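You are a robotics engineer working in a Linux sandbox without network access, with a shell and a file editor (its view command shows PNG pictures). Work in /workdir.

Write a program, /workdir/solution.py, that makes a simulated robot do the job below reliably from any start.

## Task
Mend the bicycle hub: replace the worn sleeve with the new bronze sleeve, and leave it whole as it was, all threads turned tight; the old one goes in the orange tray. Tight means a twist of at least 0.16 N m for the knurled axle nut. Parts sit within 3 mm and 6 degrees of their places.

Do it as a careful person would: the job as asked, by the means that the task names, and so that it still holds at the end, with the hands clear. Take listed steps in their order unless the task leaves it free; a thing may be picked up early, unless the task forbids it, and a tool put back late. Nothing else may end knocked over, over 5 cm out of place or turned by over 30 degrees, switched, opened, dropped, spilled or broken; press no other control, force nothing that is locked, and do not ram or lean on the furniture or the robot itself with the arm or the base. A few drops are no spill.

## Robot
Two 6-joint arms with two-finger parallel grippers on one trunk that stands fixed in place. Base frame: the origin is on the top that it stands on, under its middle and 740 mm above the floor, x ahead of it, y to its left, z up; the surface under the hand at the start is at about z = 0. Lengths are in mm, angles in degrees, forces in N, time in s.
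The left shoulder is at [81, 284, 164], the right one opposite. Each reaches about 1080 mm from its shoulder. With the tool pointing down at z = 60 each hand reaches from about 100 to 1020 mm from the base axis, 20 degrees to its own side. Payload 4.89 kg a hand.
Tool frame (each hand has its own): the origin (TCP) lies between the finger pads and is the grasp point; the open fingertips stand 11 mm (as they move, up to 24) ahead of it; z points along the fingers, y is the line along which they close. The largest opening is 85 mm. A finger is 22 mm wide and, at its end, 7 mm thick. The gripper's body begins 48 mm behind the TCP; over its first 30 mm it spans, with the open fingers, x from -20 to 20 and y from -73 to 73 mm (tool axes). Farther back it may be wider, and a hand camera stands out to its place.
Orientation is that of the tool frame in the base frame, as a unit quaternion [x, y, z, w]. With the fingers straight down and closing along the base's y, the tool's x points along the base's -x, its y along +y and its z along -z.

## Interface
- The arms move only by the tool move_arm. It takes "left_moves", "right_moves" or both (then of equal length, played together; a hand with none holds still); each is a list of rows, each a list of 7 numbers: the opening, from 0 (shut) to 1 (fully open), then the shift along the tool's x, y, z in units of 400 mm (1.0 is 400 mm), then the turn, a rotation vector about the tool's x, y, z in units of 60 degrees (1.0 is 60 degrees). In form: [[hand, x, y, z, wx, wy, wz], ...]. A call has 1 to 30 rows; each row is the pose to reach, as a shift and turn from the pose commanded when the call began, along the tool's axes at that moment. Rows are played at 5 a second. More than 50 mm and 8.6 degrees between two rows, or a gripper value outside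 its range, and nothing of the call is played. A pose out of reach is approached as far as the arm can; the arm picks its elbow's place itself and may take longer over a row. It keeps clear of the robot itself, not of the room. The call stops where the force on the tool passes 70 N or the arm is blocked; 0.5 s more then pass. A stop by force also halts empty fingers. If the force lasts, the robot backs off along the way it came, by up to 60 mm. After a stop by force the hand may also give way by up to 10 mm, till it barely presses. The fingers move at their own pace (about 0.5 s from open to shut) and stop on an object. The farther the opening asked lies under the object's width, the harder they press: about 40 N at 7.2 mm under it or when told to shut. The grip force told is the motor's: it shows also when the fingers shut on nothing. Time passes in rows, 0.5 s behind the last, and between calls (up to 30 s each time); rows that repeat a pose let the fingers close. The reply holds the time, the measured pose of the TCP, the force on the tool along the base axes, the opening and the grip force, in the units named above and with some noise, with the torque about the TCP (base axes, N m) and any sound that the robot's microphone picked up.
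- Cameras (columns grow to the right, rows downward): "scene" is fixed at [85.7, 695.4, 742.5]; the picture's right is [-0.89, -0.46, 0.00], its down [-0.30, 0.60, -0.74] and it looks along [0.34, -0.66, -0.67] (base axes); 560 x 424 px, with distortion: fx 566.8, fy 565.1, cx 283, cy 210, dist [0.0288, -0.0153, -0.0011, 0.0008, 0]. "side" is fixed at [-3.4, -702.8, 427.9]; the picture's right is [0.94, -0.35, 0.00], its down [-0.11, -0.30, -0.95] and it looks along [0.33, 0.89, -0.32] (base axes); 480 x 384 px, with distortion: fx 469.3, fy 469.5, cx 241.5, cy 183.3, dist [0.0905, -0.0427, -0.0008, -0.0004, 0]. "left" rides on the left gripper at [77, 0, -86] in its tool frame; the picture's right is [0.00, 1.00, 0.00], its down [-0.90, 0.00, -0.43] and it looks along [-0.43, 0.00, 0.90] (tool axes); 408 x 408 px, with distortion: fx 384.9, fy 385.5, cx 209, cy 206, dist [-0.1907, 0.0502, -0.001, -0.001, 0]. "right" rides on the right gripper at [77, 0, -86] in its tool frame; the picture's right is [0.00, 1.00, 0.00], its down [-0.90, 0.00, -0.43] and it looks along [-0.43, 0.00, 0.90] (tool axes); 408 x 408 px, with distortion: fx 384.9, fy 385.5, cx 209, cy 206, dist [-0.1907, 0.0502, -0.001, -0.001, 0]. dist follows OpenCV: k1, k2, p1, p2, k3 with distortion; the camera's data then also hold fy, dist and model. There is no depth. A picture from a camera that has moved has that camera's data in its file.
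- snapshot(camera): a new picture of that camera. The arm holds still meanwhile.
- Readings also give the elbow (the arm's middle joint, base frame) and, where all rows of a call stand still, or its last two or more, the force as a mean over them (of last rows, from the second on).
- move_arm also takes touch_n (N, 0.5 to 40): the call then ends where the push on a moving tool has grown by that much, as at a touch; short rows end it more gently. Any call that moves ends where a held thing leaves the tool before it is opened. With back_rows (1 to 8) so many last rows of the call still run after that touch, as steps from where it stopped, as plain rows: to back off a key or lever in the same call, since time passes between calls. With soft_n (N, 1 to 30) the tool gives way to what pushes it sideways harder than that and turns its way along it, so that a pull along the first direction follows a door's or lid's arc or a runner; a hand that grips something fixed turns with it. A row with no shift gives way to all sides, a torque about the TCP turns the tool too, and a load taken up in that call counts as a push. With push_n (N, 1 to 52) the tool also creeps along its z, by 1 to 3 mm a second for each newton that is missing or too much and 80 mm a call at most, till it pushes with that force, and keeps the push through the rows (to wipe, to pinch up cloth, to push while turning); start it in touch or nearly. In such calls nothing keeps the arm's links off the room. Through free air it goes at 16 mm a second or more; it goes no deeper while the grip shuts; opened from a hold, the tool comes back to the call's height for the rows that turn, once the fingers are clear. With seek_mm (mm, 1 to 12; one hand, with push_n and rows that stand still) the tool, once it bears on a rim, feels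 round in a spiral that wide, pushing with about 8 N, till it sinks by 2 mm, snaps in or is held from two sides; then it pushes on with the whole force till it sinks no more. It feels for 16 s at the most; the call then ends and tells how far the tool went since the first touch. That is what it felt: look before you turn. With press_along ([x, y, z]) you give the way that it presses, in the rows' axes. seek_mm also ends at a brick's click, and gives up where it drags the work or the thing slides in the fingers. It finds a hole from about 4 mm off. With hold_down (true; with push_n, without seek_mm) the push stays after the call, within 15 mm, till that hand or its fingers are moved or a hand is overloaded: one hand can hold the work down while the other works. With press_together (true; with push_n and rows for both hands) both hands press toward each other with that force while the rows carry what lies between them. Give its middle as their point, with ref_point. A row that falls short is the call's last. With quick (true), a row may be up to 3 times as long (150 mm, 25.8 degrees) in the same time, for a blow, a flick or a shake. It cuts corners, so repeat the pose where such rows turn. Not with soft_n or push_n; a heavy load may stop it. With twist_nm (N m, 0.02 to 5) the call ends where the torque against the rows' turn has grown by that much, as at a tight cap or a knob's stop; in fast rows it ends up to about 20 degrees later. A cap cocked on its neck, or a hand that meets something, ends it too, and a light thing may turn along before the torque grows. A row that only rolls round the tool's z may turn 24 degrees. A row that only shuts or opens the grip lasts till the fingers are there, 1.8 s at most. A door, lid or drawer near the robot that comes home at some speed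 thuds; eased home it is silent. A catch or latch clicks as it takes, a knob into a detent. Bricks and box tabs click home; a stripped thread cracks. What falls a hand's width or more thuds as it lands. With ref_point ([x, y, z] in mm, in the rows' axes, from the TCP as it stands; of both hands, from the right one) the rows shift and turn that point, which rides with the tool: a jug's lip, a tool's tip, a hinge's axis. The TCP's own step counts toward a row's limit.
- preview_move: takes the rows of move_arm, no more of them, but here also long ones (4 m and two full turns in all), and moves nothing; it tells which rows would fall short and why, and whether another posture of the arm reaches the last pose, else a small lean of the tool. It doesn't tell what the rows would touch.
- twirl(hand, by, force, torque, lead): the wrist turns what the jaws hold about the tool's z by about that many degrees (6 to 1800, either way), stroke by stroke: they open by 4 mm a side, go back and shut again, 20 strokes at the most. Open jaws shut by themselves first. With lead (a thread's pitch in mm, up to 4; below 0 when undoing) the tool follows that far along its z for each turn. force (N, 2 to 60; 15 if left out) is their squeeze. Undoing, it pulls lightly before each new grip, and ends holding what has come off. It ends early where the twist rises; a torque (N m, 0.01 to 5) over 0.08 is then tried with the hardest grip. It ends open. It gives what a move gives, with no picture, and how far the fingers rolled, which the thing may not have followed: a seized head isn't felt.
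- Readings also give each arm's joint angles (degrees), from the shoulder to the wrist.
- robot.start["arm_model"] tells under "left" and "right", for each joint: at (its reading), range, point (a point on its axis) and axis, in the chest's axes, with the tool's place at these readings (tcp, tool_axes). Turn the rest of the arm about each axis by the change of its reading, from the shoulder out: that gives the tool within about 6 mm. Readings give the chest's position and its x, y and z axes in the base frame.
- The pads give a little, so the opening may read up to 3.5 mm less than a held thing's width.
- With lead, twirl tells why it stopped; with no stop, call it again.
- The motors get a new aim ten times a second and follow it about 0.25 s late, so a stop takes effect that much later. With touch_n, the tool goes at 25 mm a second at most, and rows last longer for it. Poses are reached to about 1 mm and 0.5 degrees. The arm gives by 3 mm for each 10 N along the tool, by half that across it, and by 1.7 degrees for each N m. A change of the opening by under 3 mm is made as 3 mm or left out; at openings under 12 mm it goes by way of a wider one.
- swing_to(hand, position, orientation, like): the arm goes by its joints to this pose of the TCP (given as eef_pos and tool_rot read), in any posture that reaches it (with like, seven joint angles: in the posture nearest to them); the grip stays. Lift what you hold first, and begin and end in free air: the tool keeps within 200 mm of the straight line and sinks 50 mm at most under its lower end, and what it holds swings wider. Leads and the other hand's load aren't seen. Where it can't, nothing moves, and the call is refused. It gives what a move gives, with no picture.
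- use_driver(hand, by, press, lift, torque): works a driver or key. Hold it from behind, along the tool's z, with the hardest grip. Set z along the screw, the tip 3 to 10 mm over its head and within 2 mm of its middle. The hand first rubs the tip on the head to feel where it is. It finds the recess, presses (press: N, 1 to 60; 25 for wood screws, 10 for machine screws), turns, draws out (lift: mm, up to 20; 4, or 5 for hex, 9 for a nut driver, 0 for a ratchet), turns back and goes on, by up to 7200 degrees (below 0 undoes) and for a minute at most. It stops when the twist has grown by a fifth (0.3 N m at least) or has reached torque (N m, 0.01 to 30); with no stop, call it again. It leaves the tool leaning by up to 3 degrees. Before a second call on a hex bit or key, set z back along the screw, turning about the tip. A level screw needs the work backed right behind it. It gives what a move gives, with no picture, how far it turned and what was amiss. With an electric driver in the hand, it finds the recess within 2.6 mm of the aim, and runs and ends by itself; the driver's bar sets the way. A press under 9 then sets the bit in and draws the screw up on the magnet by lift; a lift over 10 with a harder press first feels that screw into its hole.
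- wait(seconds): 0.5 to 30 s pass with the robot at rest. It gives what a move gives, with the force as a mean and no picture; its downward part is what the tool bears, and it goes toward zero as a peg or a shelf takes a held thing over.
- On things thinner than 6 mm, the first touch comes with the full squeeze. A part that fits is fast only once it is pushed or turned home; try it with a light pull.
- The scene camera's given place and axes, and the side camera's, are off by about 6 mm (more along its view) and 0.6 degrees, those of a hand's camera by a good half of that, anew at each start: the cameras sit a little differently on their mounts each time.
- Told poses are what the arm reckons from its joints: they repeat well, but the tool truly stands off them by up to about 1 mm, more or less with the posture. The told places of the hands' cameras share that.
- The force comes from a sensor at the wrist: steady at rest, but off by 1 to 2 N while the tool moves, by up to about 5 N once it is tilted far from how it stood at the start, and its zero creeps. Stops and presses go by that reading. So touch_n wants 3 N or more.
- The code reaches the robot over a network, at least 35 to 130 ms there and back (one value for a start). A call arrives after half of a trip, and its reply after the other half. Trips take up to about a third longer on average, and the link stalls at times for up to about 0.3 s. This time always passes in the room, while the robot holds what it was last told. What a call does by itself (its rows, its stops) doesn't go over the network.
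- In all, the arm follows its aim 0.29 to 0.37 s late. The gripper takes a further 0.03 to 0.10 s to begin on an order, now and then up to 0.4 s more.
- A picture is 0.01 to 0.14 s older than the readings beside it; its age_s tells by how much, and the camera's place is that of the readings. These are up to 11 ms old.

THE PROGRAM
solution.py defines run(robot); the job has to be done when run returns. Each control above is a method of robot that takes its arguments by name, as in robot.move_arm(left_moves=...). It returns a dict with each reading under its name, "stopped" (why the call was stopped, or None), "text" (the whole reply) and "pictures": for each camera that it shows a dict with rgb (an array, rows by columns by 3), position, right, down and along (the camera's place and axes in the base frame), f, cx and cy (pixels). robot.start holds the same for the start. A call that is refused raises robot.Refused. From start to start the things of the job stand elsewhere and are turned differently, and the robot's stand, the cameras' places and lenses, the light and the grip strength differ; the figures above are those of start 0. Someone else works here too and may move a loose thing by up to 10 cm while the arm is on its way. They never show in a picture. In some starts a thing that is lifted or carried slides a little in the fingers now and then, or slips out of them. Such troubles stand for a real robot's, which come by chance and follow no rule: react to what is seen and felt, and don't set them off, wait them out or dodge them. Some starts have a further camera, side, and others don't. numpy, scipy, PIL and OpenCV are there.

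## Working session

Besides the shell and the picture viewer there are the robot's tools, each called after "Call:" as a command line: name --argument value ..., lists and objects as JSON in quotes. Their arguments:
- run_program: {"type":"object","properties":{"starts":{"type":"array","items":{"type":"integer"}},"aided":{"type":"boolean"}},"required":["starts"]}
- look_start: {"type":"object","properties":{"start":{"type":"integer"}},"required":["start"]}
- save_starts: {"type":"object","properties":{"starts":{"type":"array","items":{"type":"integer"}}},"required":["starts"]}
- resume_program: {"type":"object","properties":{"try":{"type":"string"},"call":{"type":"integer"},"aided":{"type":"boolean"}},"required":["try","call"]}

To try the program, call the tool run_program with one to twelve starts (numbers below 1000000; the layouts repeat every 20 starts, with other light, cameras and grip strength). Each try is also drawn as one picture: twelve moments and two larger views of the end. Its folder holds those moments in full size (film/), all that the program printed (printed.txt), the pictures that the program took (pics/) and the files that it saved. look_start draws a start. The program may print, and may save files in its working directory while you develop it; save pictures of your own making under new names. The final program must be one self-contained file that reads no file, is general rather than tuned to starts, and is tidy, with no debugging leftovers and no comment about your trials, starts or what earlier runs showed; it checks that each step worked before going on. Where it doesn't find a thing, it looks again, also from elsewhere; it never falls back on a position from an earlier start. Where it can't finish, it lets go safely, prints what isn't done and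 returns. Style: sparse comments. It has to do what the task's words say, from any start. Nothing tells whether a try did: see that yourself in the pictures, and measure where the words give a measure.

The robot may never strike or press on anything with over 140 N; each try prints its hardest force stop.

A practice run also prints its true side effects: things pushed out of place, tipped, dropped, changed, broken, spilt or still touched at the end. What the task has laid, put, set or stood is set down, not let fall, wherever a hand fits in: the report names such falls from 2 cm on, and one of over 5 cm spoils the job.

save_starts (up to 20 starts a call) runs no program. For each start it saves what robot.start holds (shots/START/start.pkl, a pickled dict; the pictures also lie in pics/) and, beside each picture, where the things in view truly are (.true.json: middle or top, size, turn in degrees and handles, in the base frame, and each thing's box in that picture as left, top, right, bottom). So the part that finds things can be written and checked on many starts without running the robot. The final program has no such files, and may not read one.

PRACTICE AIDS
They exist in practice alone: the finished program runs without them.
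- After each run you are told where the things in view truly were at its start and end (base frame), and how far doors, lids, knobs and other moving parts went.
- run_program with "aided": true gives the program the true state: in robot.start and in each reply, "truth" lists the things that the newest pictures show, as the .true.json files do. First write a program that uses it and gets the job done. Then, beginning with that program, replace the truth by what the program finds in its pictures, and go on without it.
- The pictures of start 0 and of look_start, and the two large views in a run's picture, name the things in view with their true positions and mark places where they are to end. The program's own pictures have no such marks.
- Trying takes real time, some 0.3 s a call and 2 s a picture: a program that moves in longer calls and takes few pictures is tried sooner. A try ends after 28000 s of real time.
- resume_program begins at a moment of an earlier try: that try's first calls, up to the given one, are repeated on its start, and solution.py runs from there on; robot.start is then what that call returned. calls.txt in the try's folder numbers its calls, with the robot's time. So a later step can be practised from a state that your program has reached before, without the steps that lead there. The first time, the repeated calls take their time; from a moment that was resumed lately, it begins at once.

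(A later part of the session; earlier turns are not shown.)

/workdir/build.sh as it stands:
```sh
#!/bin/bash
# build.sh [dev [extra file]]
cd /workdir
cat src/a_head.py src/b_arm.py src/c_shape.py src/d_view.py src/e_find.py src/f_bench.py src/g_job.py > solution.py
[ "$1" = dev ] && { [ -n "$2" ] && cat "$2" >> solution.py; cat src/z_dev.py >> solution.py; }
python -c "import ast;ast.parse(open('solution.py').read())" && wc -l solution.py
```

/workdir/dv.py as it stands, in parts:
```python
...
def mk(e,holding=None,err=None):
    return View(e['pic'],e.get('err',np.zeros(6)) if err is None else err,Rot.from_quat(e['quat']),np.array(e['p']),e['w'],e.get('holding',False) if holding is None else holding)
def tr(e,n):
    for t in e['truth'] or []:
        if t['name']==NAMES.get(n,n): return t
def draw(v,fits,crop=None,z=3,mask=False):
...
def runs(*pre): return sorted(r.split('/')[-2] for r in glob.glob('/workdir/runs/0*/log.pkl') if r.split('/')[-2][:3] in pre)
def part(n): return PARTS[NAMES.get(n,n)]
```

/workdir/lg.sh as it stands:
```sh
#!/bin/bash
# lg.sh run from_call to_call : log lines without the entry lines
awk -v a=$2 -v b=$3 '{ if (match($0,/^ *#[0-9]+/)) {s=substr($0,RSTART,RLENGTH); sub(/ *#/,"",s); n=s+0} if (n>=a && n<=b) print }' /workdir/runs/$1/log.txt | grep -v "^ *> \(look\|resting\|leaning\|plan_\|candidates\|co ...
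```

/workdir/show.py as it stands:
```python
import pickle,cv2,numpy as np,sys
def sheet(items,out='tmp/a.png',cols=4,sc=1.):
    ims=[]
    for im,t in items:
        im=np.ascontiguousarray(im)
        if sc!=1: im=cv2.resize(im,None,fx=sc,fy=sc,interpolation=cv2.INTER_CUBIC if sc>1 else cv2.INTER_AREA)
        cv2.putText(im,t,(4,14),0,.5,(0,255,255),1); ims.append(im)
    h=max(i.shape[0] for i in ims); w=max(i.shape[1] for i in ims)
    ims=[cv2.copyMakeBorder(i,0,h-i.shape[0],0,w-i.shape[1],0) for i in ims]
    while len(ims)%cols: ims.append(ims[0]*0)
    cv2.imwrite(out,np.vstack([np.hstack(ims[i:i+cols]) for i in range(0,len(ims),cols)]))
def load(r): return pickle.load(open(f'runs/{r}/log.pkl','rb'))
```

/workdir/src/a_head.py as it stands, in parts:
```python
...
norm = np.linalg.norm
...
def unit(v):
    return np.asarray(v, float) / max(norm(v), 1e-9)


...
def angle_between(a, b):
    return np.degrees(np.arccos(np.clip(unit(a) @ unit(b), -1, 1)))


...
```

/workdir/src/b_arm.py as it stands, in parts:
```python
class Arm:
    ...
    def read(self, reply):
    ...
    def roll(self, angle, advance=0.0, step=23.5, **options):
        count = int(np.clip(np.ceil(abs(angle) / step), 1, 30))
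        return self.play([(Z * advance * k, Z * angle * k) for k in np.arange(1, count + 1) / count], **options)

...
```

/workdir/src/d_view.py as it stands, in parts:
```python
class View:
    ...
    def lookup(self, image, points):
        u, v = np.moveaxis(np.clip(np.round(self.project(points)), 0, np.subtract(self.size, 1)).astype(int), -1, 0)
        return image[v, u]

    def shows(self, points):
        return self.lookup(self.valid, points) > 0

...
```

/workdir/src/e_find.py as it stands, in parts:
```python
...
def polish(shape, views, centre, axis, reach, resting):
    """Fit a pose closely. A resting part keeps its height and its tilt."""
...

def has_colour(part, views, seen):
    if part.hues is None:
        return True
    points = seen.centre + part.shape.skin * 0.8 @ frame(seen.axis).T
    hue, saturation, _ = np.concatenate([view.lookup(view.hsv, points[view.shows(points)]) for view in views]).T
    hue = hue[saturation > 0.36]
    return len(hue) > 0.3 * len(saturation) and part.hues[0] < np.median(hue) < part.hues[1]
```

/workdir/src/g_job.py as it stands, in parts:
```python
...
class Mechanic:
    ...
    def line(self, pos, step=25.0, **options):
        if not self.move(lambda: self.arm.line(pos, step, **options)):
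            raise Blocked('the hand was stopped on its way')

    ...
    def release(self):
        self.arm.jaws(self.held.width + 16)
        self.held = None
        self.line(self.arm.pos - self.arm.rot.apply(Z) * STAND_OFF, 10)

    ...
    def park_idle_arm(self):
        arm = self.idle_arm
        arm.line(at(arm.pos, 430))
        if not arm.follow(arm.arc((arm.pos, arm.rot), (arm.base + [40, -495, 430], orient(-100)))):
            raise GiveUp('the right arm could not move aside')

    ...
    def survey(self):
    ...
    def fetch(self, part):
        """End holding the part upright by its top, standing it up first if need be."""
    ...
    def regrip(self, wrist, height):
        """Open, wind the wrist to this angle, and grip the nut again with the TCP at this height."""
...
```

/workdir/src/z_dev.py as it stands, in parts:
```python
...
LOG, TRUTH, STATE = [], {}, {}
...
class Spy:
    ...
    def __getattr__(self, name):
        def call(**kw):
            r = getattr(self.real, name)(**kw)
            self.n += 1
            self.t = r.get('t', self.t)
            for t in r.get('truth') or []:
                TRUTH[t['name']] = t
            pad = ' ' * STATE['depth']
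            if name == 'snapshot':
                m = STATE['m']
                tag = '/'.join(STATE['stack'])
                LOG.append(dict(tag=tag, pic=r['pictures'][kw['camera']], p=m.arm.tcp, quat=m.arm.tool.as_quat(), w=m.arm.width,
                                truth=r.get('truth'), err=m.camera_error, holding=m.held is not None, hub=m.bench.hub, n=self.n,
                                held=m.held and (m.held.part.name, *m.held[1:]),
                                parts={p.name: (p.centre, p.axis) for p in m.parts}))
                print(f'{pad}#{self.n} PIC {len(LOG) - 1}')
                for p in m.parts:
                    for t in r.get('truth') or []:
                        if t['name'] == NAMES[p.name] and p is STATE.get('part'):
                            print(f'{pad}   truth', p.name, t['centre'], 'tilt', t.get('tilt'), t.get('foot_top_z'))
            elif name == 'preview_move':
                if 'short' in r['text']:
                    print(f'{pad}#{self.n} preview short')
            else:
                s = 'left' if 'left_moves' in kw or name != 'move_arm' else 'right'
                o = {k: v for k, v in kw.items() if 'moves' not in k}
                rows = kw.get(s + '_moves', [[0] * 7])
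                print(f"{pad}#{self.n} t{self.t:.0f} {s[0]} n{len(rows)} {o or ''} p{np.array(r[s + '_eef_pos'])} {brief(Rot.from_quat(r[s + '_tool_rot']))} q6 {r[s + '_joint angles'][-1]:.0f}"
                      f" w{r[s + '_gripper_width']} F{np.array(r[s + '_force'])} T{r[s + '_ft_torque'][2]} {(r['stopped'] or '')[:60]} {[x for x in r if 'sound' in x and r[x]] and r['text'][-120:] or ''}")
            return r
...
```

```bash
cd /workdir && ./lg.sh 013_start4 0 999 | awk '/> slide_on \[<bronze/{p=1} /> slide_on \[<hub/{p=0} p' | grep -v "preview short" | cut -c1-220
```

```text
> slide_on [<bronze sleeve [157. 102.7 18. ] Z>]
 > bring_over_axle [<bronze sleeve [157. 102.7 18. ] Z>]
 > pick [<bronze sleeve [157. 102.7 18. ] Z>]
 < plan_grip = [H(bronze sleeve w33.0 off[ 0. 0. 31.5] ax[-0.0, -0.0, -1.0] a0), [157. 102.7 49.5], R0] cpu 0.7
 #156 t289 l n9 p[157.1 102.4 309. ] R0 q6 49 w48.8 F[ 0.3 -0.6 0.4] T-0.02
 #157 t291 l n5 p[157. 102.5 209.4] R0 q6 49 w48.8 F[ 0. -0.1 1.1] T0.0
 #158 t296 l n12 {'touch_n': 10} p[156.8 102.4 94.7] R0 q6 49 w48.8 F[0.1 0. 0.6] T0.0
 #159 PIC 18
 truth bronze sleeve [154.0, 104.0, 18.0] tilt 0 [0.0, 36.0]
 S(327 q0.81 [154.7 102.8 18. ] Z)
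 < confirm = [154.7 102.8 18. ] cpu 0.4
 #160 t298 l n1 p[154.6 102.2 94.5] R0 q6 50 w48.8 F[0.3 0.3 0.8] T-0.02
 #161 t300 l n9 {'touch_n': 8} p[154.3 102.3 49.4] R0 q6 50 w48.8 F[0.3 0.3 1. ] T0.0
 #162 t302 l n1 p[154.2 102.4 49.2] R0 q6 50 w34.4 F[-0.2 -0.4 0.7] T-0.01
 #163 t304 l n9 p[154.2 102.9 186.3] R0 q6 50 w0.0 F[ 0.4 -0.2 -0.1] T-0.02 stopped in row 8 (left hand): the held thing left the tool;
 ! bring_over_axle Slipped('the bronze sleeve slipped out of the fingers')
! slide_on Slipped('the bronze sleeve slipped out of the fingers')
the bronze sleeve slipped out of the fingers; trying again
> back_off []
 #164 t306 l n6 p[154.3 102.6 256.5] R0 q6 50 w0.0 F[ 0.2 0.3 -0.3] T-0.03
< back_off = None cpu 0.0
> slide_on [<bronze sleeve None Z>]
 > locate [<bronze sleeve None Z>]
 #166 t308 l n4 p[154.3 102.6 319. ] R0 q6 50 w0.0 F[0. 0.1 0.2] T0.0
 #167 t309 l n4 p[186.4 103.2 319. ] R(-0 [-0. 26. 0.]) q6 31 w85.2 F[-1.7 -0.6 0.7] T-0.02
 #168 PIC 19
 truth bronze sleeve [159.0, 75.0, 17.0] tilt 90 [-3.0, 38.0]
 < resting_poses = [S(74 q0.22 [162.3 75.1 18. ] Z), S(165 q0.51 [161.3 75.6 16.5] [-0.17, 0.98, 0.0]), S(71 q0.28 [164.2 74.4 16.6] [0.97, 0.24, 0.0])] cpu 1.6
 < candidates = [S(165 q0.51 [161.3 75.6 16.5] [-0.17, 0.98, 0.0])] cpu 1.7
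 > inspect [<bronze sleeve None Z>, S(165 q0.51 [161.3 75.6 16.5] [-0.17, 0.98, 0.0])]
 #170 t315 l n15 p[162.8 88.9 319.5] R-95 q6 -45 w85.2 F[0.5 0.4 0.8] T0.0
 #171 t317 l n6 p[161.8 88.5 210.4] R-95 q6 -45 w85.2 F[-0.1 -0.3 0.8] T0.0
 #172 t321 l n10 {'touch_n': 10} p[162. 88.3 118.6] R-95 q6 -45 w85.2 F[0.1 0.2 1.2] T0.0
 #173 PIC 20
 truth bronze sleeve [159.0, 75.0, 17.0] tilt 90 [-3.0, 38.0]
 #175 t322 l n1 p[162. 88.3 120.3] R-95 q6 -45 w85.2 F[0.2 0.1 0.7] T0.0
 #176 t326 l n14 p[148.1 72.2 120.1] R15 q6 69 w85.2 F[0.1 0. 0.1] T-0.01
 #177 t327 l n1 {'touch_n': 10} p[148.2 72.2 118.6] R15 q6 69 w85.2 F[ 0.2 -0.2 0.4] T-0.01
 #178 PIC 21
 truth bronze sleeve [159.0, 75.0, 17.0] tilt 90 [-3.0, 38.0]
 < resting_poses = [S(205 q0.50 [162.5 81.8 18. ] Z), S(257 q0.84 [160.4 74.2 16.5] [-0.21, 0.98, 0.0]), S(126 q0.36 [163.4 79.5 16.5] [0.95, 0.31, 0.0]), S(106 q0.30 [16
 < resting_poses = [S(120 q0.42 [170.1 79.1 7.5] [0.0, 0.0, -1.0]), S(87 q0.44 [165.3 78.1 13.4] [0.5, -0.87, 0.0]), S(95 q0.52 [153.4 68.8 13.4] [-0.97, -0.24, 0.0]), S(
 < resting_poses = [S(115 q0.29 [159.1 82.2 10. ] [0.0, 0.0, -1.0]), S(119 q0.32 [164.6 72.1 10. ] Z)] cpu 0.2
 < resting_poses = [S(155 q0.45 [166.6 81.4 6. ] Z), S(130 q0.49 [160.5 82. 15.5] [-0.17, 0.98, 0.0]), S(126 q0.48 [153.2 69. 15.5] [0.94, 0.34, 0.0]), S(110 q0.41 [166.4
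 < resting_poses = [] cpu 2.9
 < resting_poses = [] cpu 0.6
 < inspect = True cpu 6.4 ['<bronze sleeve [160.4 74.2 16.5] [-0.21, 0.98, 0.0]>']
 < locate = None cpu 8.1 ['<bronze sleeve [160.4 74.2 16.5] [-0.21, 0.98, 0.0]>']
 > bring_over_axle [<bronze sleeve [160.4 74.2 16.5] [-0.21, 0.98, 0.0]>]
 > pick [<bronze sleeve [160.4 74.2 16.5] [-0.21, 0.98, 0.0]>]
 < plan_grip = [H(bronze sleeve w33.0 off[ 0. 0. 15.] ax[-0.707, 0.0, -0.707] a-45), [162.6 63.8 27.2], R(-78 [44. 9. -0.])] cpu 0.9
 #180 t335 l n1 p[148.1 72.1 120.2] R15 q6 69 w85.2 F[0.5 0.1 0.2] T-0.01
 #181 t339 l n17 p[168.4 32.5 119.9] R(-78 [44. 9. -0.]) q6 -11 w49.2 F[0.2 1.5 1. ] T0.04
 #182 t342 l n7 {'touch_n': 10} p[168.3 32.3 59. ] R(-78 [44. 9. -0.]) q6 -11 w49.2 F[0.2 0.8 1.9] T0.06
 #183 PIC 22
 truth bronze sleeve [159.0, 75.0, 17.0] tilt 90 [-3.0, 38.0]
 S(294 q0.84 [160.3 73.9 16.5] [-0.21, 0.98, 0.0])
 < confirm = [160.4 74.2 16.5] cpu 0.5
 #184 t345 l n9 {'touch_n': 8} p[161.2 63.5 27.6] R(-78 [44. 9. -0.]) q6 -12 w49.2 F[0.5 0.7 1.4] T0.08
 #185 t347 l n1 p[161.1 63.5 27.6] R(-78 [44. 10. -0.]) q6 -12 w34.4 F[0.3 0.6 1.4] T0.05
 > set_down []
 < plan_place = [[119. 138.5 28.6], R(0 [ 0. -45. 0.]), 0] cpu 0.1
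 #187 t349 l n4 p[161.8 63.5 88.8] R(-78 [44. 10. -0.]) q6 -12 w34.4 F[ 0.4 1.4 -1.4] T0.08
 #188 t354 l n18 p[118.5 138.6 89.2] R(0 [ 0. -45. 0.]) q6 84 w0.0 F[1.8 0.9 0. ] T-0.16 stopped in row 18 (left hand): the held thing left the tool;
 ! set_down Slipped('the bronze sleeve slipped out of the fingers')
 ! fetch Slipped('the bronze sleeve slipped out of the fingers')
 ! bring_over_axle Slipped('the bronze sleeve slipped out of the fingers')
! slide_on Slipped('the bronze sleeve slipped out of the fingers')
the bronze sleeve slipped out of the fingers; trying again
> back_off []
 #189 t357 l n11 p[118.4 138.8 215.7] R(0 [ 0. -45. 0.]) q6 84 w0.0 F[ 1.7 1.3 -0.2] T-0.21
< back_off = None cpu 0.0
> slide_on [<bronze sleeve None [-0.21, 0.98, 0.0]>]
 > locate [<bronze sleeve None [-0.21, 0.98, 0.0]>]
 #191 t359 l n6 p[118.2 138.4 319.4] R(0 [ 0. -45. 0.]) q6 84 w0.0 F[1.3 1.4 0. ] T-0.22
 #192 t361 l n9 p[150.4 138.3 319.9] R(0 [ 0. 26. -0.]) q6 30 w84.8 F[-1.7 -0.5 0.5] T-0.03
 #193 PIC 23
 truth bronze sleeve [133.0, 181.0, 17.0] tilt 90 [-5.0, 40.0]
 < resting_poses = [S(92 q0.25 [140.9 177.9 18. ] Z), S(101 q0.27 [134.2 180.5 18. ] Z), S(179 q0.55 [134.4 180.2 16.6] [0.17, 0.98, 0.0]), S(43 q0.13 [136.6 184.1 16.6] 
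 < candidates = [S(179 q0.55 [134.4 180.2 16.6] [0.17, 0.98, 0.0])] cpu 2.1
 > inspect [<bronze sleeve None [-0.21, 0.98, 0.0]>, S(179 q0.55 [134.4 180.2 16.6] [0.17, 0.98, 0.0])]
 #195 t366 l n7 p[122.3 173.2 320.1] R30 q6 74 w84.8 F[ 0.9 -0.4 0.2] T-0.04
 #196 t367 l n6 p[122.5 173.4 210.7] R30 q6 74 w84.8 F[ 0. -0.3 0.6] T-0.01
 #197 t372 l n10 {'touch_n': 10} p[122.3 173.3 119. ] R30 q6 74 w84.8 F[-0.1 0.1 0.7] T-0.01
 #198 PIC 24
 truth bronze sleeve [133.0, 181.0, 17.0] tilt 90 [-5.0, 40.0]
 #200 t373 l n1 p[122. 173.4 120.4] R30 q6 74 w84.8 F[-0.3 0. 0.5] T-0.02
 #201 t374 l n3 p[125.7 170.6 120.6] R50 q6 94 w84.8 F[-0.3 0.4 0.2] T0.02
 #202 t375 l n1 {'touch_n': 10} p[125.9 170.2 118.8] R50 q6 94 w84.8 F[-0.3 0.2 0.5] T0.0
 #203 PIC 25
 truth bronze sleeve [133.0, 181.0, 17.0] tilt 90 [-5.0, 40.0]
 < resting_poses = [S(281 q0.81 [134.4 181.2 16.5] [0.1, 0.99, 0.0]), S(192 q0.47 [130.6 181. 18. ] Z), S(137 q0.40 [136.7 177.9 16.6] [0.99, -0.1, 0.0]), S(138 q0.41 [13
 < resting_poses = [S(124 q0.44 [142.6 176.3 7.5] [0.0, 0.0, -1.0]), S(99 q0.48 [131.6 177.9 13.4] [0.17, 0.98, 0.0]), S(93 q0.45 [139. 175.4 13.4] [0.41, 0.91, 0.0]), S(
 < resting_poses = [S(115 q0.29 [133.6 181.8 10. ] [0.0, 0.0, -1.0]), S(111 q0.29 [137.1 181.7 10. ] Z)] cpu 0.1
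 < resting_poses = [S(145 q0.42 [133.1 176.2 6. ] Z), S(124 q0.46 [141. 181.9 15.5] [1.0, 0.0, 0.0]), S(133 q0.51 [124.7 188.5 15.5] [-0.97, 0.24, 0.0]), S(109 q0.41 [130
 < resting_poses = [S(101 q0.14 [139.9 174.3 34.1] [0.0, 0.0, -1.0]), S(131 q0.18 [144.2 180.2 27.9] [-0.99, 0.1, 0.0]), S(93 q0.13 [139.8 182.3 34.1] Z), S(100 q0.14 [14
 < resting_poses = [] cpu 0.4
 < inspect = True cpu 5.2 ['<bronze sleeve [134.4 181.2 16.5] [0.1, 0.99, 0.0]>']
 < locate = None cpu 7.4 ['<bronze sleeve [134.4 181.2 16.5] [0.1, 0.99, 0.0]>']
 > bring_over_axle [<bronze sleeve [134.4 181.2 16.5] [0.1, 0.99, 0.0]>]
 > pick [<bronze sleeve [134.4 181.2 16.5] [0.1, 0.99, 0.0]>]
 < plan_grip = [H(bronze sleeve w33.0 off[ 0. 0. 11.] ax[0.906, 0.0, -0.423] a65), [133.9 176.5 26.5], R(84 [25. -3. 0.])] cpu 0.9
 #205 t382 l n1 p[125.9 170.4 121. ] R50 q6 94 w84.8 F[ 0. -0.1 0.3] T-0.04
 #206 t385 l n8 p[131.3 158.1 120.5] R(84 [25. -2. 0.]) q6 146 w48.8 F[0.6 0.7 0.9] T0.04
 #207 t388 l n6 {'touch_n': 10} p[131.2 157.8 68.1] R(84 [25. -2. 0.]) q6 146 w48.8 F[0.6 0.8 1. ] T0.04
 #208 PIC 26
 truth bronze sleeve [133.0, 181.0, 17.0] tilt 90 [-5.0, 40.0]
 S(304 q0.76 [133.3 182.4 16.5] [0.1, 0.99, 0.0])
 < confirm = [134.4 181.2 16.5] cpu 0.5
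 #209 t391 l n9 {'touch_n': 8} p[133.4 176.6 27.7] R(84 [25. -2. 0.]) q6 144 w48.8 F[0.6 0.6 1. ] T0.03
 #210 t392 l n1 p[133.3 176.6 27.6] R(84 [25. -2. 0.]) q6 144 w33.2 F[0.7 0.5 0.9] T0.02
 > set_down []
 < plan_place = [[132.1 129.5 25.7], R(-75 [56. 15. -0.]), 7] cpu 0.1
 #212 t395 l n5 p[132.8 176.6 122.7] R(84 [25. -2. 0.]) q6 144 w33.2 F[ 0.7 0.5 -1.9] T0.02
 #213 t399 l n20 p[132.3 137.2 122.3] R(-48 [51. 12. -0.]) q6 18 w33.2 F[ 0.2 1.8 -1. ] T0.09
 #214 t401 l n4 p[131.1 129.4 121.9] R(-75 [56. 15. -0.]) q6 -8 w33.2 F[ 0.1 1.8 -0.7] T0.09
 #215 t404 l n7 {'touch_n': 10} p[131.3 129.9 56.6] R(-75 [56. 15. -0.]) q6 -8 w33.2 F[ 0. 1.8 -0.1] T0.09
 #216 t408 l n13 {'touch_n': 4} p[131.4 129.5 24.6] R(-75 [56. 15. -0.]) q6 -8 w33.2 F[-0.2 1.6 2.3] T0.08 stopped in row 13 (left hand): the force on the tool changed
 #217 t409 l n1 p[131.4 129.5 24.6] R(-75 [56. 15. -0.]) q6 -8 w50.0 F[0.1 1.6 1.8] T0.09
 #218 t410 l n5 p[140.8 92.8 48.5] R(-75 [56. 15. -0.]) q6 -7 w50.0 F[-0.2 2.1 1.2] T0.06
 < set_down = None cpu 0.5
 > pick [<bronze sleeve None [0.1, 0.99, 0.0]>]
 > locate [<bronze sleeve None [0.1, 0.99, 0.0]>]
 #220 t414 l n14 p[141.3 92.9 319.1] R(-75 [56. 15. -0.]) q6 -7 w50.0 F[0.4 1.3 0.7] T0.1
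 #221 t418 l n16 p[161.2 138. 319.2] R(0 [ 0. 26. -0.]) q6 29 w84.8 F[-1.4 -0.8 0.4] T-0.01
 #222 PIC 27
 truth bronze sleeve [129.0, 138.0, 18.0] tilt 180 [0.0, 36.0]
 < resting_poses = [] cpu 1.7
 < candidates = [] cpu 1.7
 #224 t423 l n14 p[228.6 20.5 318.7] R(80 [18. -3. 0.]) q6 138 w84.8 F[0.7 0.9 0.4] T0.03
 #225 t425 l n3 p[228.4 20.4 265.7] R(80 [18. -3. 0.]) q6 138 w84.8 F[0.9 0.5 0.7] T0.03
 #226 PIC 28
 truth bronze sleeve [129.0, 138.0, 18.0] tilt 180 [0.0, 36.0]
 #228 t428 l n12 p[123.4 135.1 265.8] R(5 [ 1. -18. 0.]) q6 69 w84.8 F[ 1.1 -0.1 0.3] T-0.03
 #229 PIC 29
 truth bronze sleeve [129.0, 138.0, 18.0] tilt 180 [0.0, 36.0]
 #231 t433 l n20 p[320.5 162.2 265.9] R(-127 [-4. 10. 0.]) q6 -110 w84.8 F[-1.1 -0.6 0.5] T-0.03
 #232 t435 l n5 p[370.3 190.6 266.5] R(-160 [-6. 17. 0.]) q6 -151 w84.8 F[-1.4 -0.6 0.2] T0.0
 #233 PIC 30
 truth bronze sleeve [129.0, 138.0, 18.0] tilt 180 [0.0, 36.0]
 < leaning_poses = [] cpu 19.1
 #235 t457 l n10 p[370.1 190.9 448.6] R(-160 [-6. 17. 0.]) q6 -151 w84.8 F[-0.8 -0.3 -0.2] T-0.01
 #236 t461 l n20 p[102.4 164.5 449.7] R(-7 [-0. 25. 0.]) q6 23 w84.8 F[-1. -0.6 0.3] T-0.03
 #237 t462 l n1 p[ 92. 170.2 448.8] R(0 [ 0. 26. -0.]) q6 31 w84.8 F[-1.1 -0.6 0.5] T-0.05
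 #238 PIC 31
 truth bronze sleeve [129.0, 138.0, 18.0] tilt 180 [0.0, 36.0]
 < resting_poses = [S(51 q0.15 [133.8 139.3 16.6] [-0.69, 0.72, 0.0])] cpu 1.8
 < candidates = [S(51 q0.15 [133.8 139.3 16.6] [-0.69, 0.72, 0.0])] cpu 1.9
 > inspect [<bronze sleeve None [0.1, 0.99, 0.0]>, S(51 q0.15 [133.8 139.3 16.6] [-0.69, 0.72, 0.0])]
 #240 t469 l n19 p[142.1 149. 449.3] R-130 q6 -85 w84.8 F[-0.3 0. -0.1] T-0.01
 #241 t472 l n12 p[141.5 149.3 209.7] R-130 q6 -85 w84.8 F[0. 0.5 0.6] T-0.01
 #242 t476 l n10 {'touch_n': 10} p[141.3 149.2 118.5] R-130 q6 -85 w84.8 F[0.2 0.3 0.5] T-0.01
 #243 PIC 32
 truth bronze sleeve [129.0, 138.0, 18.0] tilt 180 [0.0, 36.0]
 #245 t478 l n1 p[141.4 149.1 119.6] R-130 q6 -85 w84.8 F[0.3 0.2 0.2] T0.0
 #246 t481 l n14 p[121.1 144.2 119.3] R-20 q6 29 w84.8 F[0.9 0.1 0.3] T-0.01
 #247 t482 l n1 {'touch_n': 10} p[121. 144.3 118.4] R-20 q6 29 w84.8 F[0.9 0.4 0.5] T0.0
 #248 PIC 33
 truth bronze sleeve [129.0, 138.0, 18.0] tilt 180 [0.0, 36.0]
 < resting_poses = [S(341 q0.84 [129.8 138.1 18. ] Z), S(131 q0.38 [129. 138.8 16.6] [-0.91, 0.41, 0.0]), S(125 q0.36 [130.1 139.1 16.6] [0.59, 0.81, 0.0]), S(123 q0.36 [
 < resting_poses = [S(112 q0.39 [133.7 137.8 7.5] [0.0, 0.0, -1.0]), S(85 q0.43 [135.1 146.2 13.4] [-0.07, -1.0, 0.0]), S(84 q0.43 [124.2 145.3 13.4] [0.59, -0.81, 0.0]),
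 < resting_poses = [S(114 q0.29 [129. 138.1 10. ] [0.0, 0.0, -1.0]), S(116 q0.31 [132.9 138.5 10. ] Z)] cpu 0.1
 < resting_poses = [S(128 q0.38 [129.8 136.7 6. ] Z), S(96 q0.44 [136.9 147.3 15.5] [0.17, 0.98, 0.0]), S(136 q0.52 [121.6 145. 15.5] [-0.59, 0.81, 0.0]), S(125 q0.46 [13
 < resting_poses = [] cpu 2.3
 < resting_poses = [] cpu 0.5
 < inspect = True cpu 4.9 ['<bronze sleeve [129.8 138.1 18. ] Z>']
 < locate = None cpu 28.1 ['<bronze sleeve [129.8 138.1 18. ] Z>']
 < plan_grip = [H(bronze sleeve w33.0 off[ 0. 0. 31.5] ax[-0.0, -0.0, -1.0] a0), [129.8 138.1 49.5], R0] cpu 0.7
 #250 t489 l n1 p[121.1 144.3 120. ] R-20 q6 29 w84.8 F[0.8 0.3 0.3] T-0.01
 #251 t490 l n3 p[129.3 138.2 120.2] R0 q6 49 w48.8 F[-0.5 0.4 0.2] T0.0
 #252 t492 l n3 {'touch_n': 10} p[128.8 138.4 94. ] R0 q6 49 w48.8 F[0. 0.2 0.5] T-0.04
 #253 PIC 34
 truth bronze sleeve [51.0, 127.0, 18.0] tilt 180 [0.0, 36.0]
 S(-1 q-0.00 [136.9 145. 18. ] Z)
 < confirm = None cpu 0.3
 > pick [<bronze sleeve None Z>]
 > locate [<bronze sleeve None Z>]
 #255 t495 l n12 p[129.1 138.2 319. ] R0 q6 49 w48.8 F[-0.5 0.2 -0.7] T0.0
 #256 t497 l n4 p[161.5 137.6 319.3] R(0 [ 0. 26. -0.]) q6 29 w84.8 F[-1.2 -0.1 0.9] T-0.02
 #257 PIC 35
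 truth bronze sleeve [39.0, 125.0, 18.0] tilt 180 [0.0, 36.0]
 < resting_poses = [S(164 q0.40 [ 41.8 124.3 18. ] Z)] cpu 1.5
 < candidates = [S(164 q0.40 [ 41.8 124.3 18. ] Z)] cpu 1.6
 > inspect [<bronze sleeve None Z>, S(164 q0.40 [ 41.8 124.3 18. ] Z)]
 #259 t502 l n15 p[ 42.6 136.4 319.2] R-95 q6 -30 w84.8 F[0.6 0. 0.1] T-0.03
 #260 t504 l n6 p[ 41.5 137. 210.6] R-95 q6 -29 w84.8 F[0.3 0.2 0.4] T0.01
 #261 t508 l n10 {'touch_n': 10} p[ 41.8 137.2 120.1] R-95 q6 -29 w84.8 F[0.1 0. 0.5] T-0.02
 #262 PIC 36
 truth bronze sleeve [39.0, 125.0, 18.0] tilt 180 [0.0, 36.0]
 #264 t510 l n1 p[ 41.9 136.9 138.1] R-95 q6 -29 w84.8 F[-0.2 0.2 -0.1] T-0.02
 #265 t514 l n17 p[ 31.7 115.2 137.6] R45 q6 114 w84.8 F[0.8 0.4 0. ] T-0.03
 #266 t515 l n2 {'touch_n': 10} p[ 31.7 114.8 119.7] R45 q6 114 w84.8 F[ 0.3 -0.1 0.4] T-0.01
 #267 PIC 37
 truth bronze sleeve [39.0, 125.0, 18.0] tilt 180 [0.0, 36.0]
 < resting_poses = [S(324 q0.80 [ 39. 124.4 18. ] Z), S(136 q0.38 [ 38.9 124.8 16.5] [0.1, 0.99, 0.0]), S(114 q0.32 [ 38.8 124.8 16.6] [0.67, 0.74, 0.0]), S(111 q0.34 [ 4
 < resting_poses = [S(127 q0.45 [ 44. 134.5 7.5] [0.0, 0.0, -1.0]), S(84 q0.44 [ 41.6 133.5 13.4] [-0.07, -1.0, 0.0]), S(78 q0.41 [ 31.1 128.6 13.4] [0.94, -0.34, 0.0]), 
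 < resting_poses = [S(109 q0.27 [ 40.2 128.3 10. ] [0.0, 0.0, -1.0]), S(111 q0.29 [ 37. 121.5 10. ] Z)] cpu 0.1
 < resting_poses = [S(155 q0.45 [ 43.1 134.4 6. ] Z), S(148 q0.56 [ 31.8 132. 15.5] [-0.9, 0.44, 0.0]), S(104 q0.38 [ 40.2 130.1 15.5] [0.59, 0.81, 0.0]), S(114 q0.43 [ 3
 < resting_poses = [] cpu 2.5
 < resting_poses = [] cpu 0.3
 < inspect = True cpu 5.1 ['<bronze sleeve [ 39. 124.4 18. ] Z>']
 < locate = None cpu 6.7 ['<bronze sleeve [ 39. 124.4 18. ] Z>']
 < plan_grip = [H(bronze sleeve w33.0 off[ 0. 0. 31.5] ax[-0.0, -0.0, -1.0] a0), [ 39. 124.4 49.5], R-60] cpu 0.6
 #269 t522 l n2 p[ 31.5 115.1 155.6] R45 q6 114 w84.8 F[-0.3 0.3 -0.4] T-0.03
 #270 t525 l n13 p[ 38.7 124.2 155.7] R-60 q6 8 w48.8 F[ 0. -0.6 0.2] T-0.02
 #271 t529 l n7 {'touch_n': 10} p[ 38.3 124.6 94.2] R-60 q6 8 w48.8 F[ 0.1 -0.1 0.6] T0.0
 #272 PIC 38
 truth bronze sleeve [39.0, 125.0, 18.0] tilt 180 [0.0, 36.0]
 S(342 q0.84 [ 38.9 124.9 18. ] Z)
 < confirm = [ 38.9 124.9 18. ] cpu 0.4
 #273 t530 l n1 p[ 38.3 124.5 94.3] R-60 q6 8 w48.8 F[ 0.1 -0.4 0.5] T0.0
 #274 t532 l n9 {'touch_n': 8} p[ 38.1 124.6 49.2] R-60 q6 8 w48.8 F[ 0.1 -0.2 0.5] T-0.01
 #275 t534 l n1 p[ 38.1 124.8 49.1] R-60 q6 8 w34.4 F[-0.1 -0.1 0.5] T-0.01
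 #276 t537 l n9 p[ 38.1 125. 215.3] R-60 q6 8 w34.4 F[ 0.3 0. -2.6] T-0.03
 #277 t539 l n8 p[250.7 146.7 215.2] R0 q6 32 w34.4 F[-0.4 -0.4 -2.1] T-0.01
 #278 PIC 39
 truth bronze sleeve [251.0, 147.0, 184.0] tilt 180 [166.0, 202.0]
 S(326 q0.79 [250.2 146.9 184.8] [0.0, -0.0, 1.0])
 < gauge = None cpu 0.3 H(bronze sleeve w34.4 off[ 0.4 0.1 30.4] ax[-0.0, 0.0, -1.0] a0)
 #279 t541 l n3 p[250.6 146.9 205.2] R0 q6 32 w34.4 F[-0.4 0.1 -1.7] T-0.01
 < bring_over_axle = None cpu 39.3
 #280 t546 l n20 {'touch_n': 6} p[250.8 146.7 145.9] R0 q6 32 w34.4 F[ 0.1 0.3 -1.6] T-0.01
 #281 t550 l n16 {'touch_n': 6} p[251.1 146.7 103.3] R0 q6 32 w34.4 F[ 0. 0.1 -1.9] T0.0 stopped in row 16 (left hand): the force on the tool changed
 #282 t551 l n1 p[251.1 146.6 103.4] R0 q6 32 w50.8 F[0.1 0. 0. ] T0.0
 #283 t552 l n5 p[250.4 147. 148.5] R0 q6 32 w50.8 F[ 0.3 -0.2 -0.8] T-0.04
 #284 PIC 40
 truth bronze sleeve [251.0, 147.0, 72.0] tilt 179 [53.0, 90.0]
 S(297 q0.72 [251.5 146.7 73. ] Z)
 < is_seated = True cpu 0.4 ['<bronze sleeve [251.5 146.7 73. ] Z>']
< slide_on = None cpu 47.1
```

```bash
cd /workdir && python - <<'EOF'
s=open('src/a_head.py').read()
s=s.replace("return np.degrees(np.arccos(np.clip(unit(a) @ unit(b), -1, 1)))","return np.degrees(np.arctan2(norm(np.cross(a, b)), np.dot(a, b)))")
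s=s.replace("max(norm(v), 1e-9)","max(norm(v), 1e-15)")
open('src/a_head.py','w').write(s)
EOF
cat > tmp/c1.py <<'EOF'
exec(open('dv.py').read())
import collections
rows=collections.defaultdict(list); items=[]
for r in runs('009','010','011','012','013'):
    cal=pickle.load(open('tmp/cal.pkl','rb')).get(r)
    for i,e in enumerate(load(r)):
        if e['tag'].startswith(('side','under')): continue
        v=None
        for n in ('worn sleeve','bronze sleeve'):
            t=tr(e,n)
            if not t or t['centre'][2]>25: continue
            tl=t['tilt']
            if 5<tl<175: continue
            v=v or mk(e,err=e['err'] if 'err' in e and e['err'].any() else (cal[1] if cal else np.zeros(6)))
            c=np.array(t['centre']); sh=part(n).shape
            if v.shows(c+sh.skin).mean()<.95: continue
            s=polish(sh,[v],c,Z,4,True)
            if s.quality<.35: continue
            pts=s.centre+sh.skin*.8
            h,sa,va=v.lookup(v.hsv,pts).T
            ok=has_colour(part(n),[v],s)
            rows[n].append((np.median(h[sa>.36]) if (sa>.36).any() else -1,(sa>.36).mean(),np.median(sa),ok))
            if not ok and len(items)<24: items.append((draw(v,[(None,s.centre,Z)],70,2),f'{r[-7:]} {i} {n[:4]}'))
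for n,a in rows.items():
    a=np.array(a,float); print(n,len(a),'ok',a[:,3].mean(),'hue',np.percentile(a[:,0],[0,2,10,50,90,98,100]),'share',np.percentile(a[:,1],[0,2,10,50])*100)
print(len(items))
if items: sheet(items,cols=8)
EOF
rm -f tmp/a.png; OMP_NUM_THREADS=1 python tmp/c1.py
```

```text
bronze sleeve 423 ok 0.9361702127659575 hue [-1.  -1.  35.5 37.9 43.3 47.5 54.7] share [  0.   0.  43. 100.]
worn sleeve 114 ok 1.0 hue [15.9 16.9 17.9 20.  21.6 22.7 24. ] share [ 96.2 100.  100.  100. ]
24
```

View /workdir/tmp/a.png

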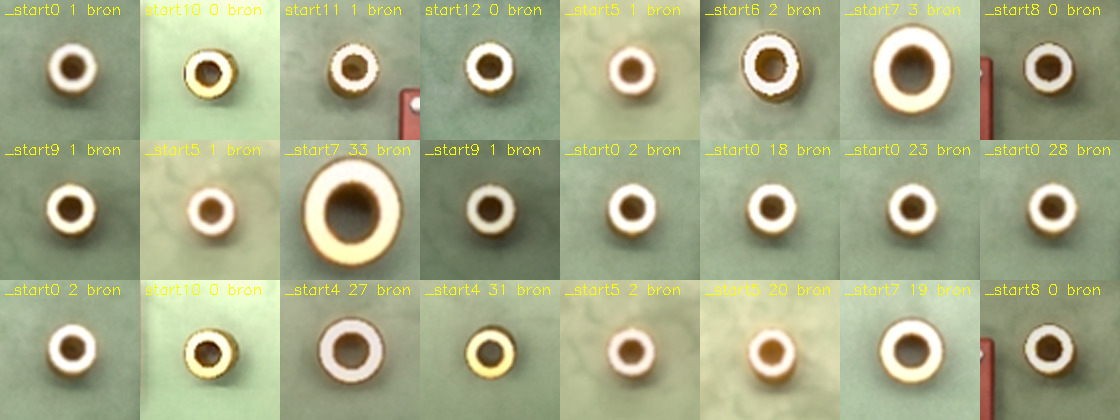

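```bash
cd /workdir && python - <<'EOF'
s=open('src/e_find.py').read()
s=s.replace('''def has_colour(part, views, seen):
    if part.hues is None:
        return True
''','''def has_colour(part, views, seen):
    """Views along the axis are left out, because an end face may glare."""
    views = [view for view in views if 18 < angle_between(view.eye - seen.centre, seen.axis) < 162]
    if part.hues is None or not views:
        return True
''')
open('src/e_find.py','w').write(s)
EOF
cat > tmp/x_strip.py <<'EOF'


def dev_job(robot):
    m = STATE['m'] = Mechanic(robot)
    arm = m.arm
    m.park_idle_arm()
    m.survey()
    nut = m.parts[0]
    m.fetch(nut)
    m.regrip(100, arm.pos[2])
    arm.line(arm.pos, hold=3)
    out = []
    for k in range(3):
        arm.roll(-4); out.append(arm.twist)
    arm.roll(-40)
    out.append('|')
    for k in range(50):
        arm.roll(4); out.append(arm.twist)
        if arm.twist > 1.6: break
    print('TW', *out[:28]); print('TW', *out[28:])
    m.release()
EOF
sed -i "s/{\[x for x in r if 'sound' in x and r\[x\]\] and r\['text'\]\[-120:\] or ''}/{[l for l in r['text'].splitlines() if 'sound' in l or 'heard' in l or 'crack' in l] or ''}/" src/z_dev.py; ./build.sh dev tmp/x_strip.py
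```

```text
1548 solution.py
```

Call:
run_program --starts '[1,2,11]' --aided true

```text
start 1: the program ran to its end; ended at 119 s after 103 calls; force stops 0; side effects: none; picture: runs/014_start1/film.png
truly, at the start (base frame, mm): bronze sleeve middle [350.0, 138.0, 18.0], turned -20.0 degrees; hub shell middle [250.0, 147.0, 76.0], turned -90.0 degrees; sprocket middle [250.0, 147.0, 129.0], turned -90.0 degrees; knurled axle nut middle [250.0, 147.0, 147.0], turned -90.0 degrees; orange tray top [250.0, -153.0, 4.0], turned -90.0 degrees; hub leaflet middle [557.0, 232.0, 133.0], turned -81.0 degrees
truly, at the end (base frame, mm): bronze sleeve middle [350.0, 138.0, 18.0], turned -20.0 degrees; hub shell middle [250.0, 147.0, 76.0], turned -90.0 degrees; sprocket middle [250.0, 147.0, 129.0], turned -90.0 degrees; knurled axle nut middle [250.0, 147.0, 147.0], turned -90.0 degrees; orange tray top [250.0, -153.0, 4.0], turned -90.0 degrees; hub leaflet middle [557.0, 232.0, 133.0], turned -81.0 degrees; orange tray middle [250.0, -153.0, 15.0], turned -90.0 degrees; puncture kit middle [170.0, -880.0, 8.0], turned -6.0 degrees
TW -0.27 -0.26 -0.22 | 0.05 0.05 0.06 0.03 0.02 0.04 0.09 0.13 0.17 0.23 0.22 0.18 0.29 0.31 0.3 0.52 0.55 0.43 0.39 0.29 0.22 0.16 0.37 0.57
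TW 0.51 0.44 0.34 0.25 0.18 0.27 0.5 0.54 0.44 0.38 0.3 0.23 0.16 0.38 0.62 0.5 0.42 0.33 0.26 0.18 0.22 0.49 0.53 0.47 0.39 0.3
calls 103 t 119 cpu 11 pics 10

start 2: the program ran to its end; ended at 125 s after 103 calls; force stops 0; side effects: none; picture: runs/014_start2/film.png
truly, at the start (base frame, mm): bronze sleeve middle [392.0, -74.0, 18.0], turned 154.0 degrees; hub shell middle [300.0, 47.0, 76.0], turned -90.0 degrees; sprocket middle [300.0, 47.0, 129.0], turned -90.0 degrees; knurled axle nut middle [300.0, 47.0, 147.0], turned -90.0 degrees; orange tray top [298.0, -199.0, 4.0], turned 17.0 degrees; hub leaflet middle [652.0, -5.0, 133.0], turned -98.0 degrees; orange tray middle [298.0, -199.0, 15.0], turned 17.0 degrees
truly, at the end (base frame, mm): bronze sleeve middle [392.0, -74.0, 18.0], turned 154.0 degrees; hub shell middle [300.0, 47.0, 76.0], turned -90.0 degrees; sprocket middle [300.0, 47.0, 129.0], turned -90.0 degrees; knurled axle nut middle [300.0, 47.0, 147.0], turned -90.0 degrees; orange tray top [298.0, -199.0, 4.0], turned 17.0 degrees; orange tray middle [298.0, -199.0, 15.0], turned 17.0 degrees; hub leaflet middle [652.0, -5.0, 133.0], turned -98.0 degrees; puncture kit middle [220.0, -980.0, 8.0], turned -6.0 degrees
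TW -0.3 -0.27 -0.22 | 0.04 0.03 0.04 0.04 0.04 0.02 0.07 0.14 0.16 0.22 0.27 0.3 0.28 0.5 0.47 0.39 0.33 0.27 0.19 0.16 0.37 0.55 0.44 0.36
TW 0.3 0.22 0.09 0.28 0.49 0.47 0.41 0.33 0.26 0.19 0.18 0.39 0.57 0.45 0.39 0.29 0.24 0.1 0.28 0.5 0.47 0.4 0.34 0.24 0.19 0.17
calls 103 t 125 cpu 12 pics 10

start 11: the program ran to its end; ended at 130 s after 103 calls; force stops 0; side effects: none; picture: runs/014_start11/film.png
truly, at the start (base frame, mm): bronze sleeve middle [195.0, 47.0, 18.0], turned 2.0 degrees; hub shell middle [250.0, 147.0, 76.0], turned -90.0 degrees; sprocket middle [250.0, 147.0, 129.0], turned -90.0 degrees; knurled axle nut middle [250.0, 147.0, 147.0], turned -90.0 degrees; orange tray top [250.0, -153.0, 4.0], turned -90.0 degrees; hub leaflet middle [575.0, 234.0, 133.0], turned -84.0 degrees
truly, at the end (base frame, mm): bronze sleeve middle [195.0, 47.0, 18.0], turned 2.0 degrees; hub shell middle [250.0, 147.0, 76.0], turned -90.0 degrees; sprocket middle [250.0, 147.0, 129.0], turned -90.0 degrees; knurled axle nut middle [250.0, 147.0, 147.0], turned -90.0 degrees; orange tray top [250.0, -153.0, 4.0], turned -90.0 degrees; hub leaflet middle [575.0, 234.0, 133.0], turned -84.0 degrees; orange tray middle [250.0, -153.0, 15.0], turned -90.0 degrees; puncture kit middle [170.0, -880.0, 8.0], turned -6.0 degrees
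TW -0.27 -0.26 -0.22 | 0.04 0.05 0.03 0.06 0.05 0.05 0.09 0.16 0.17 0.14 0.21 0.24 0.3 0.3 0.31 0.53 0.53 0.45 0.33 0.27 0.13 0.15 0.37 0.61
TW 0.5 0.36 0.32 0.2 0.05 0.25 0.54 0.53 0.42 0.35 0.26 0.06 0.14 0.4 0.61 0.47 0.32 0.29 0.21 0.05 0.27 0.53 0.56 0.4 0.36 0.25
calls 103 t 130 cpu 11 pics 10
```

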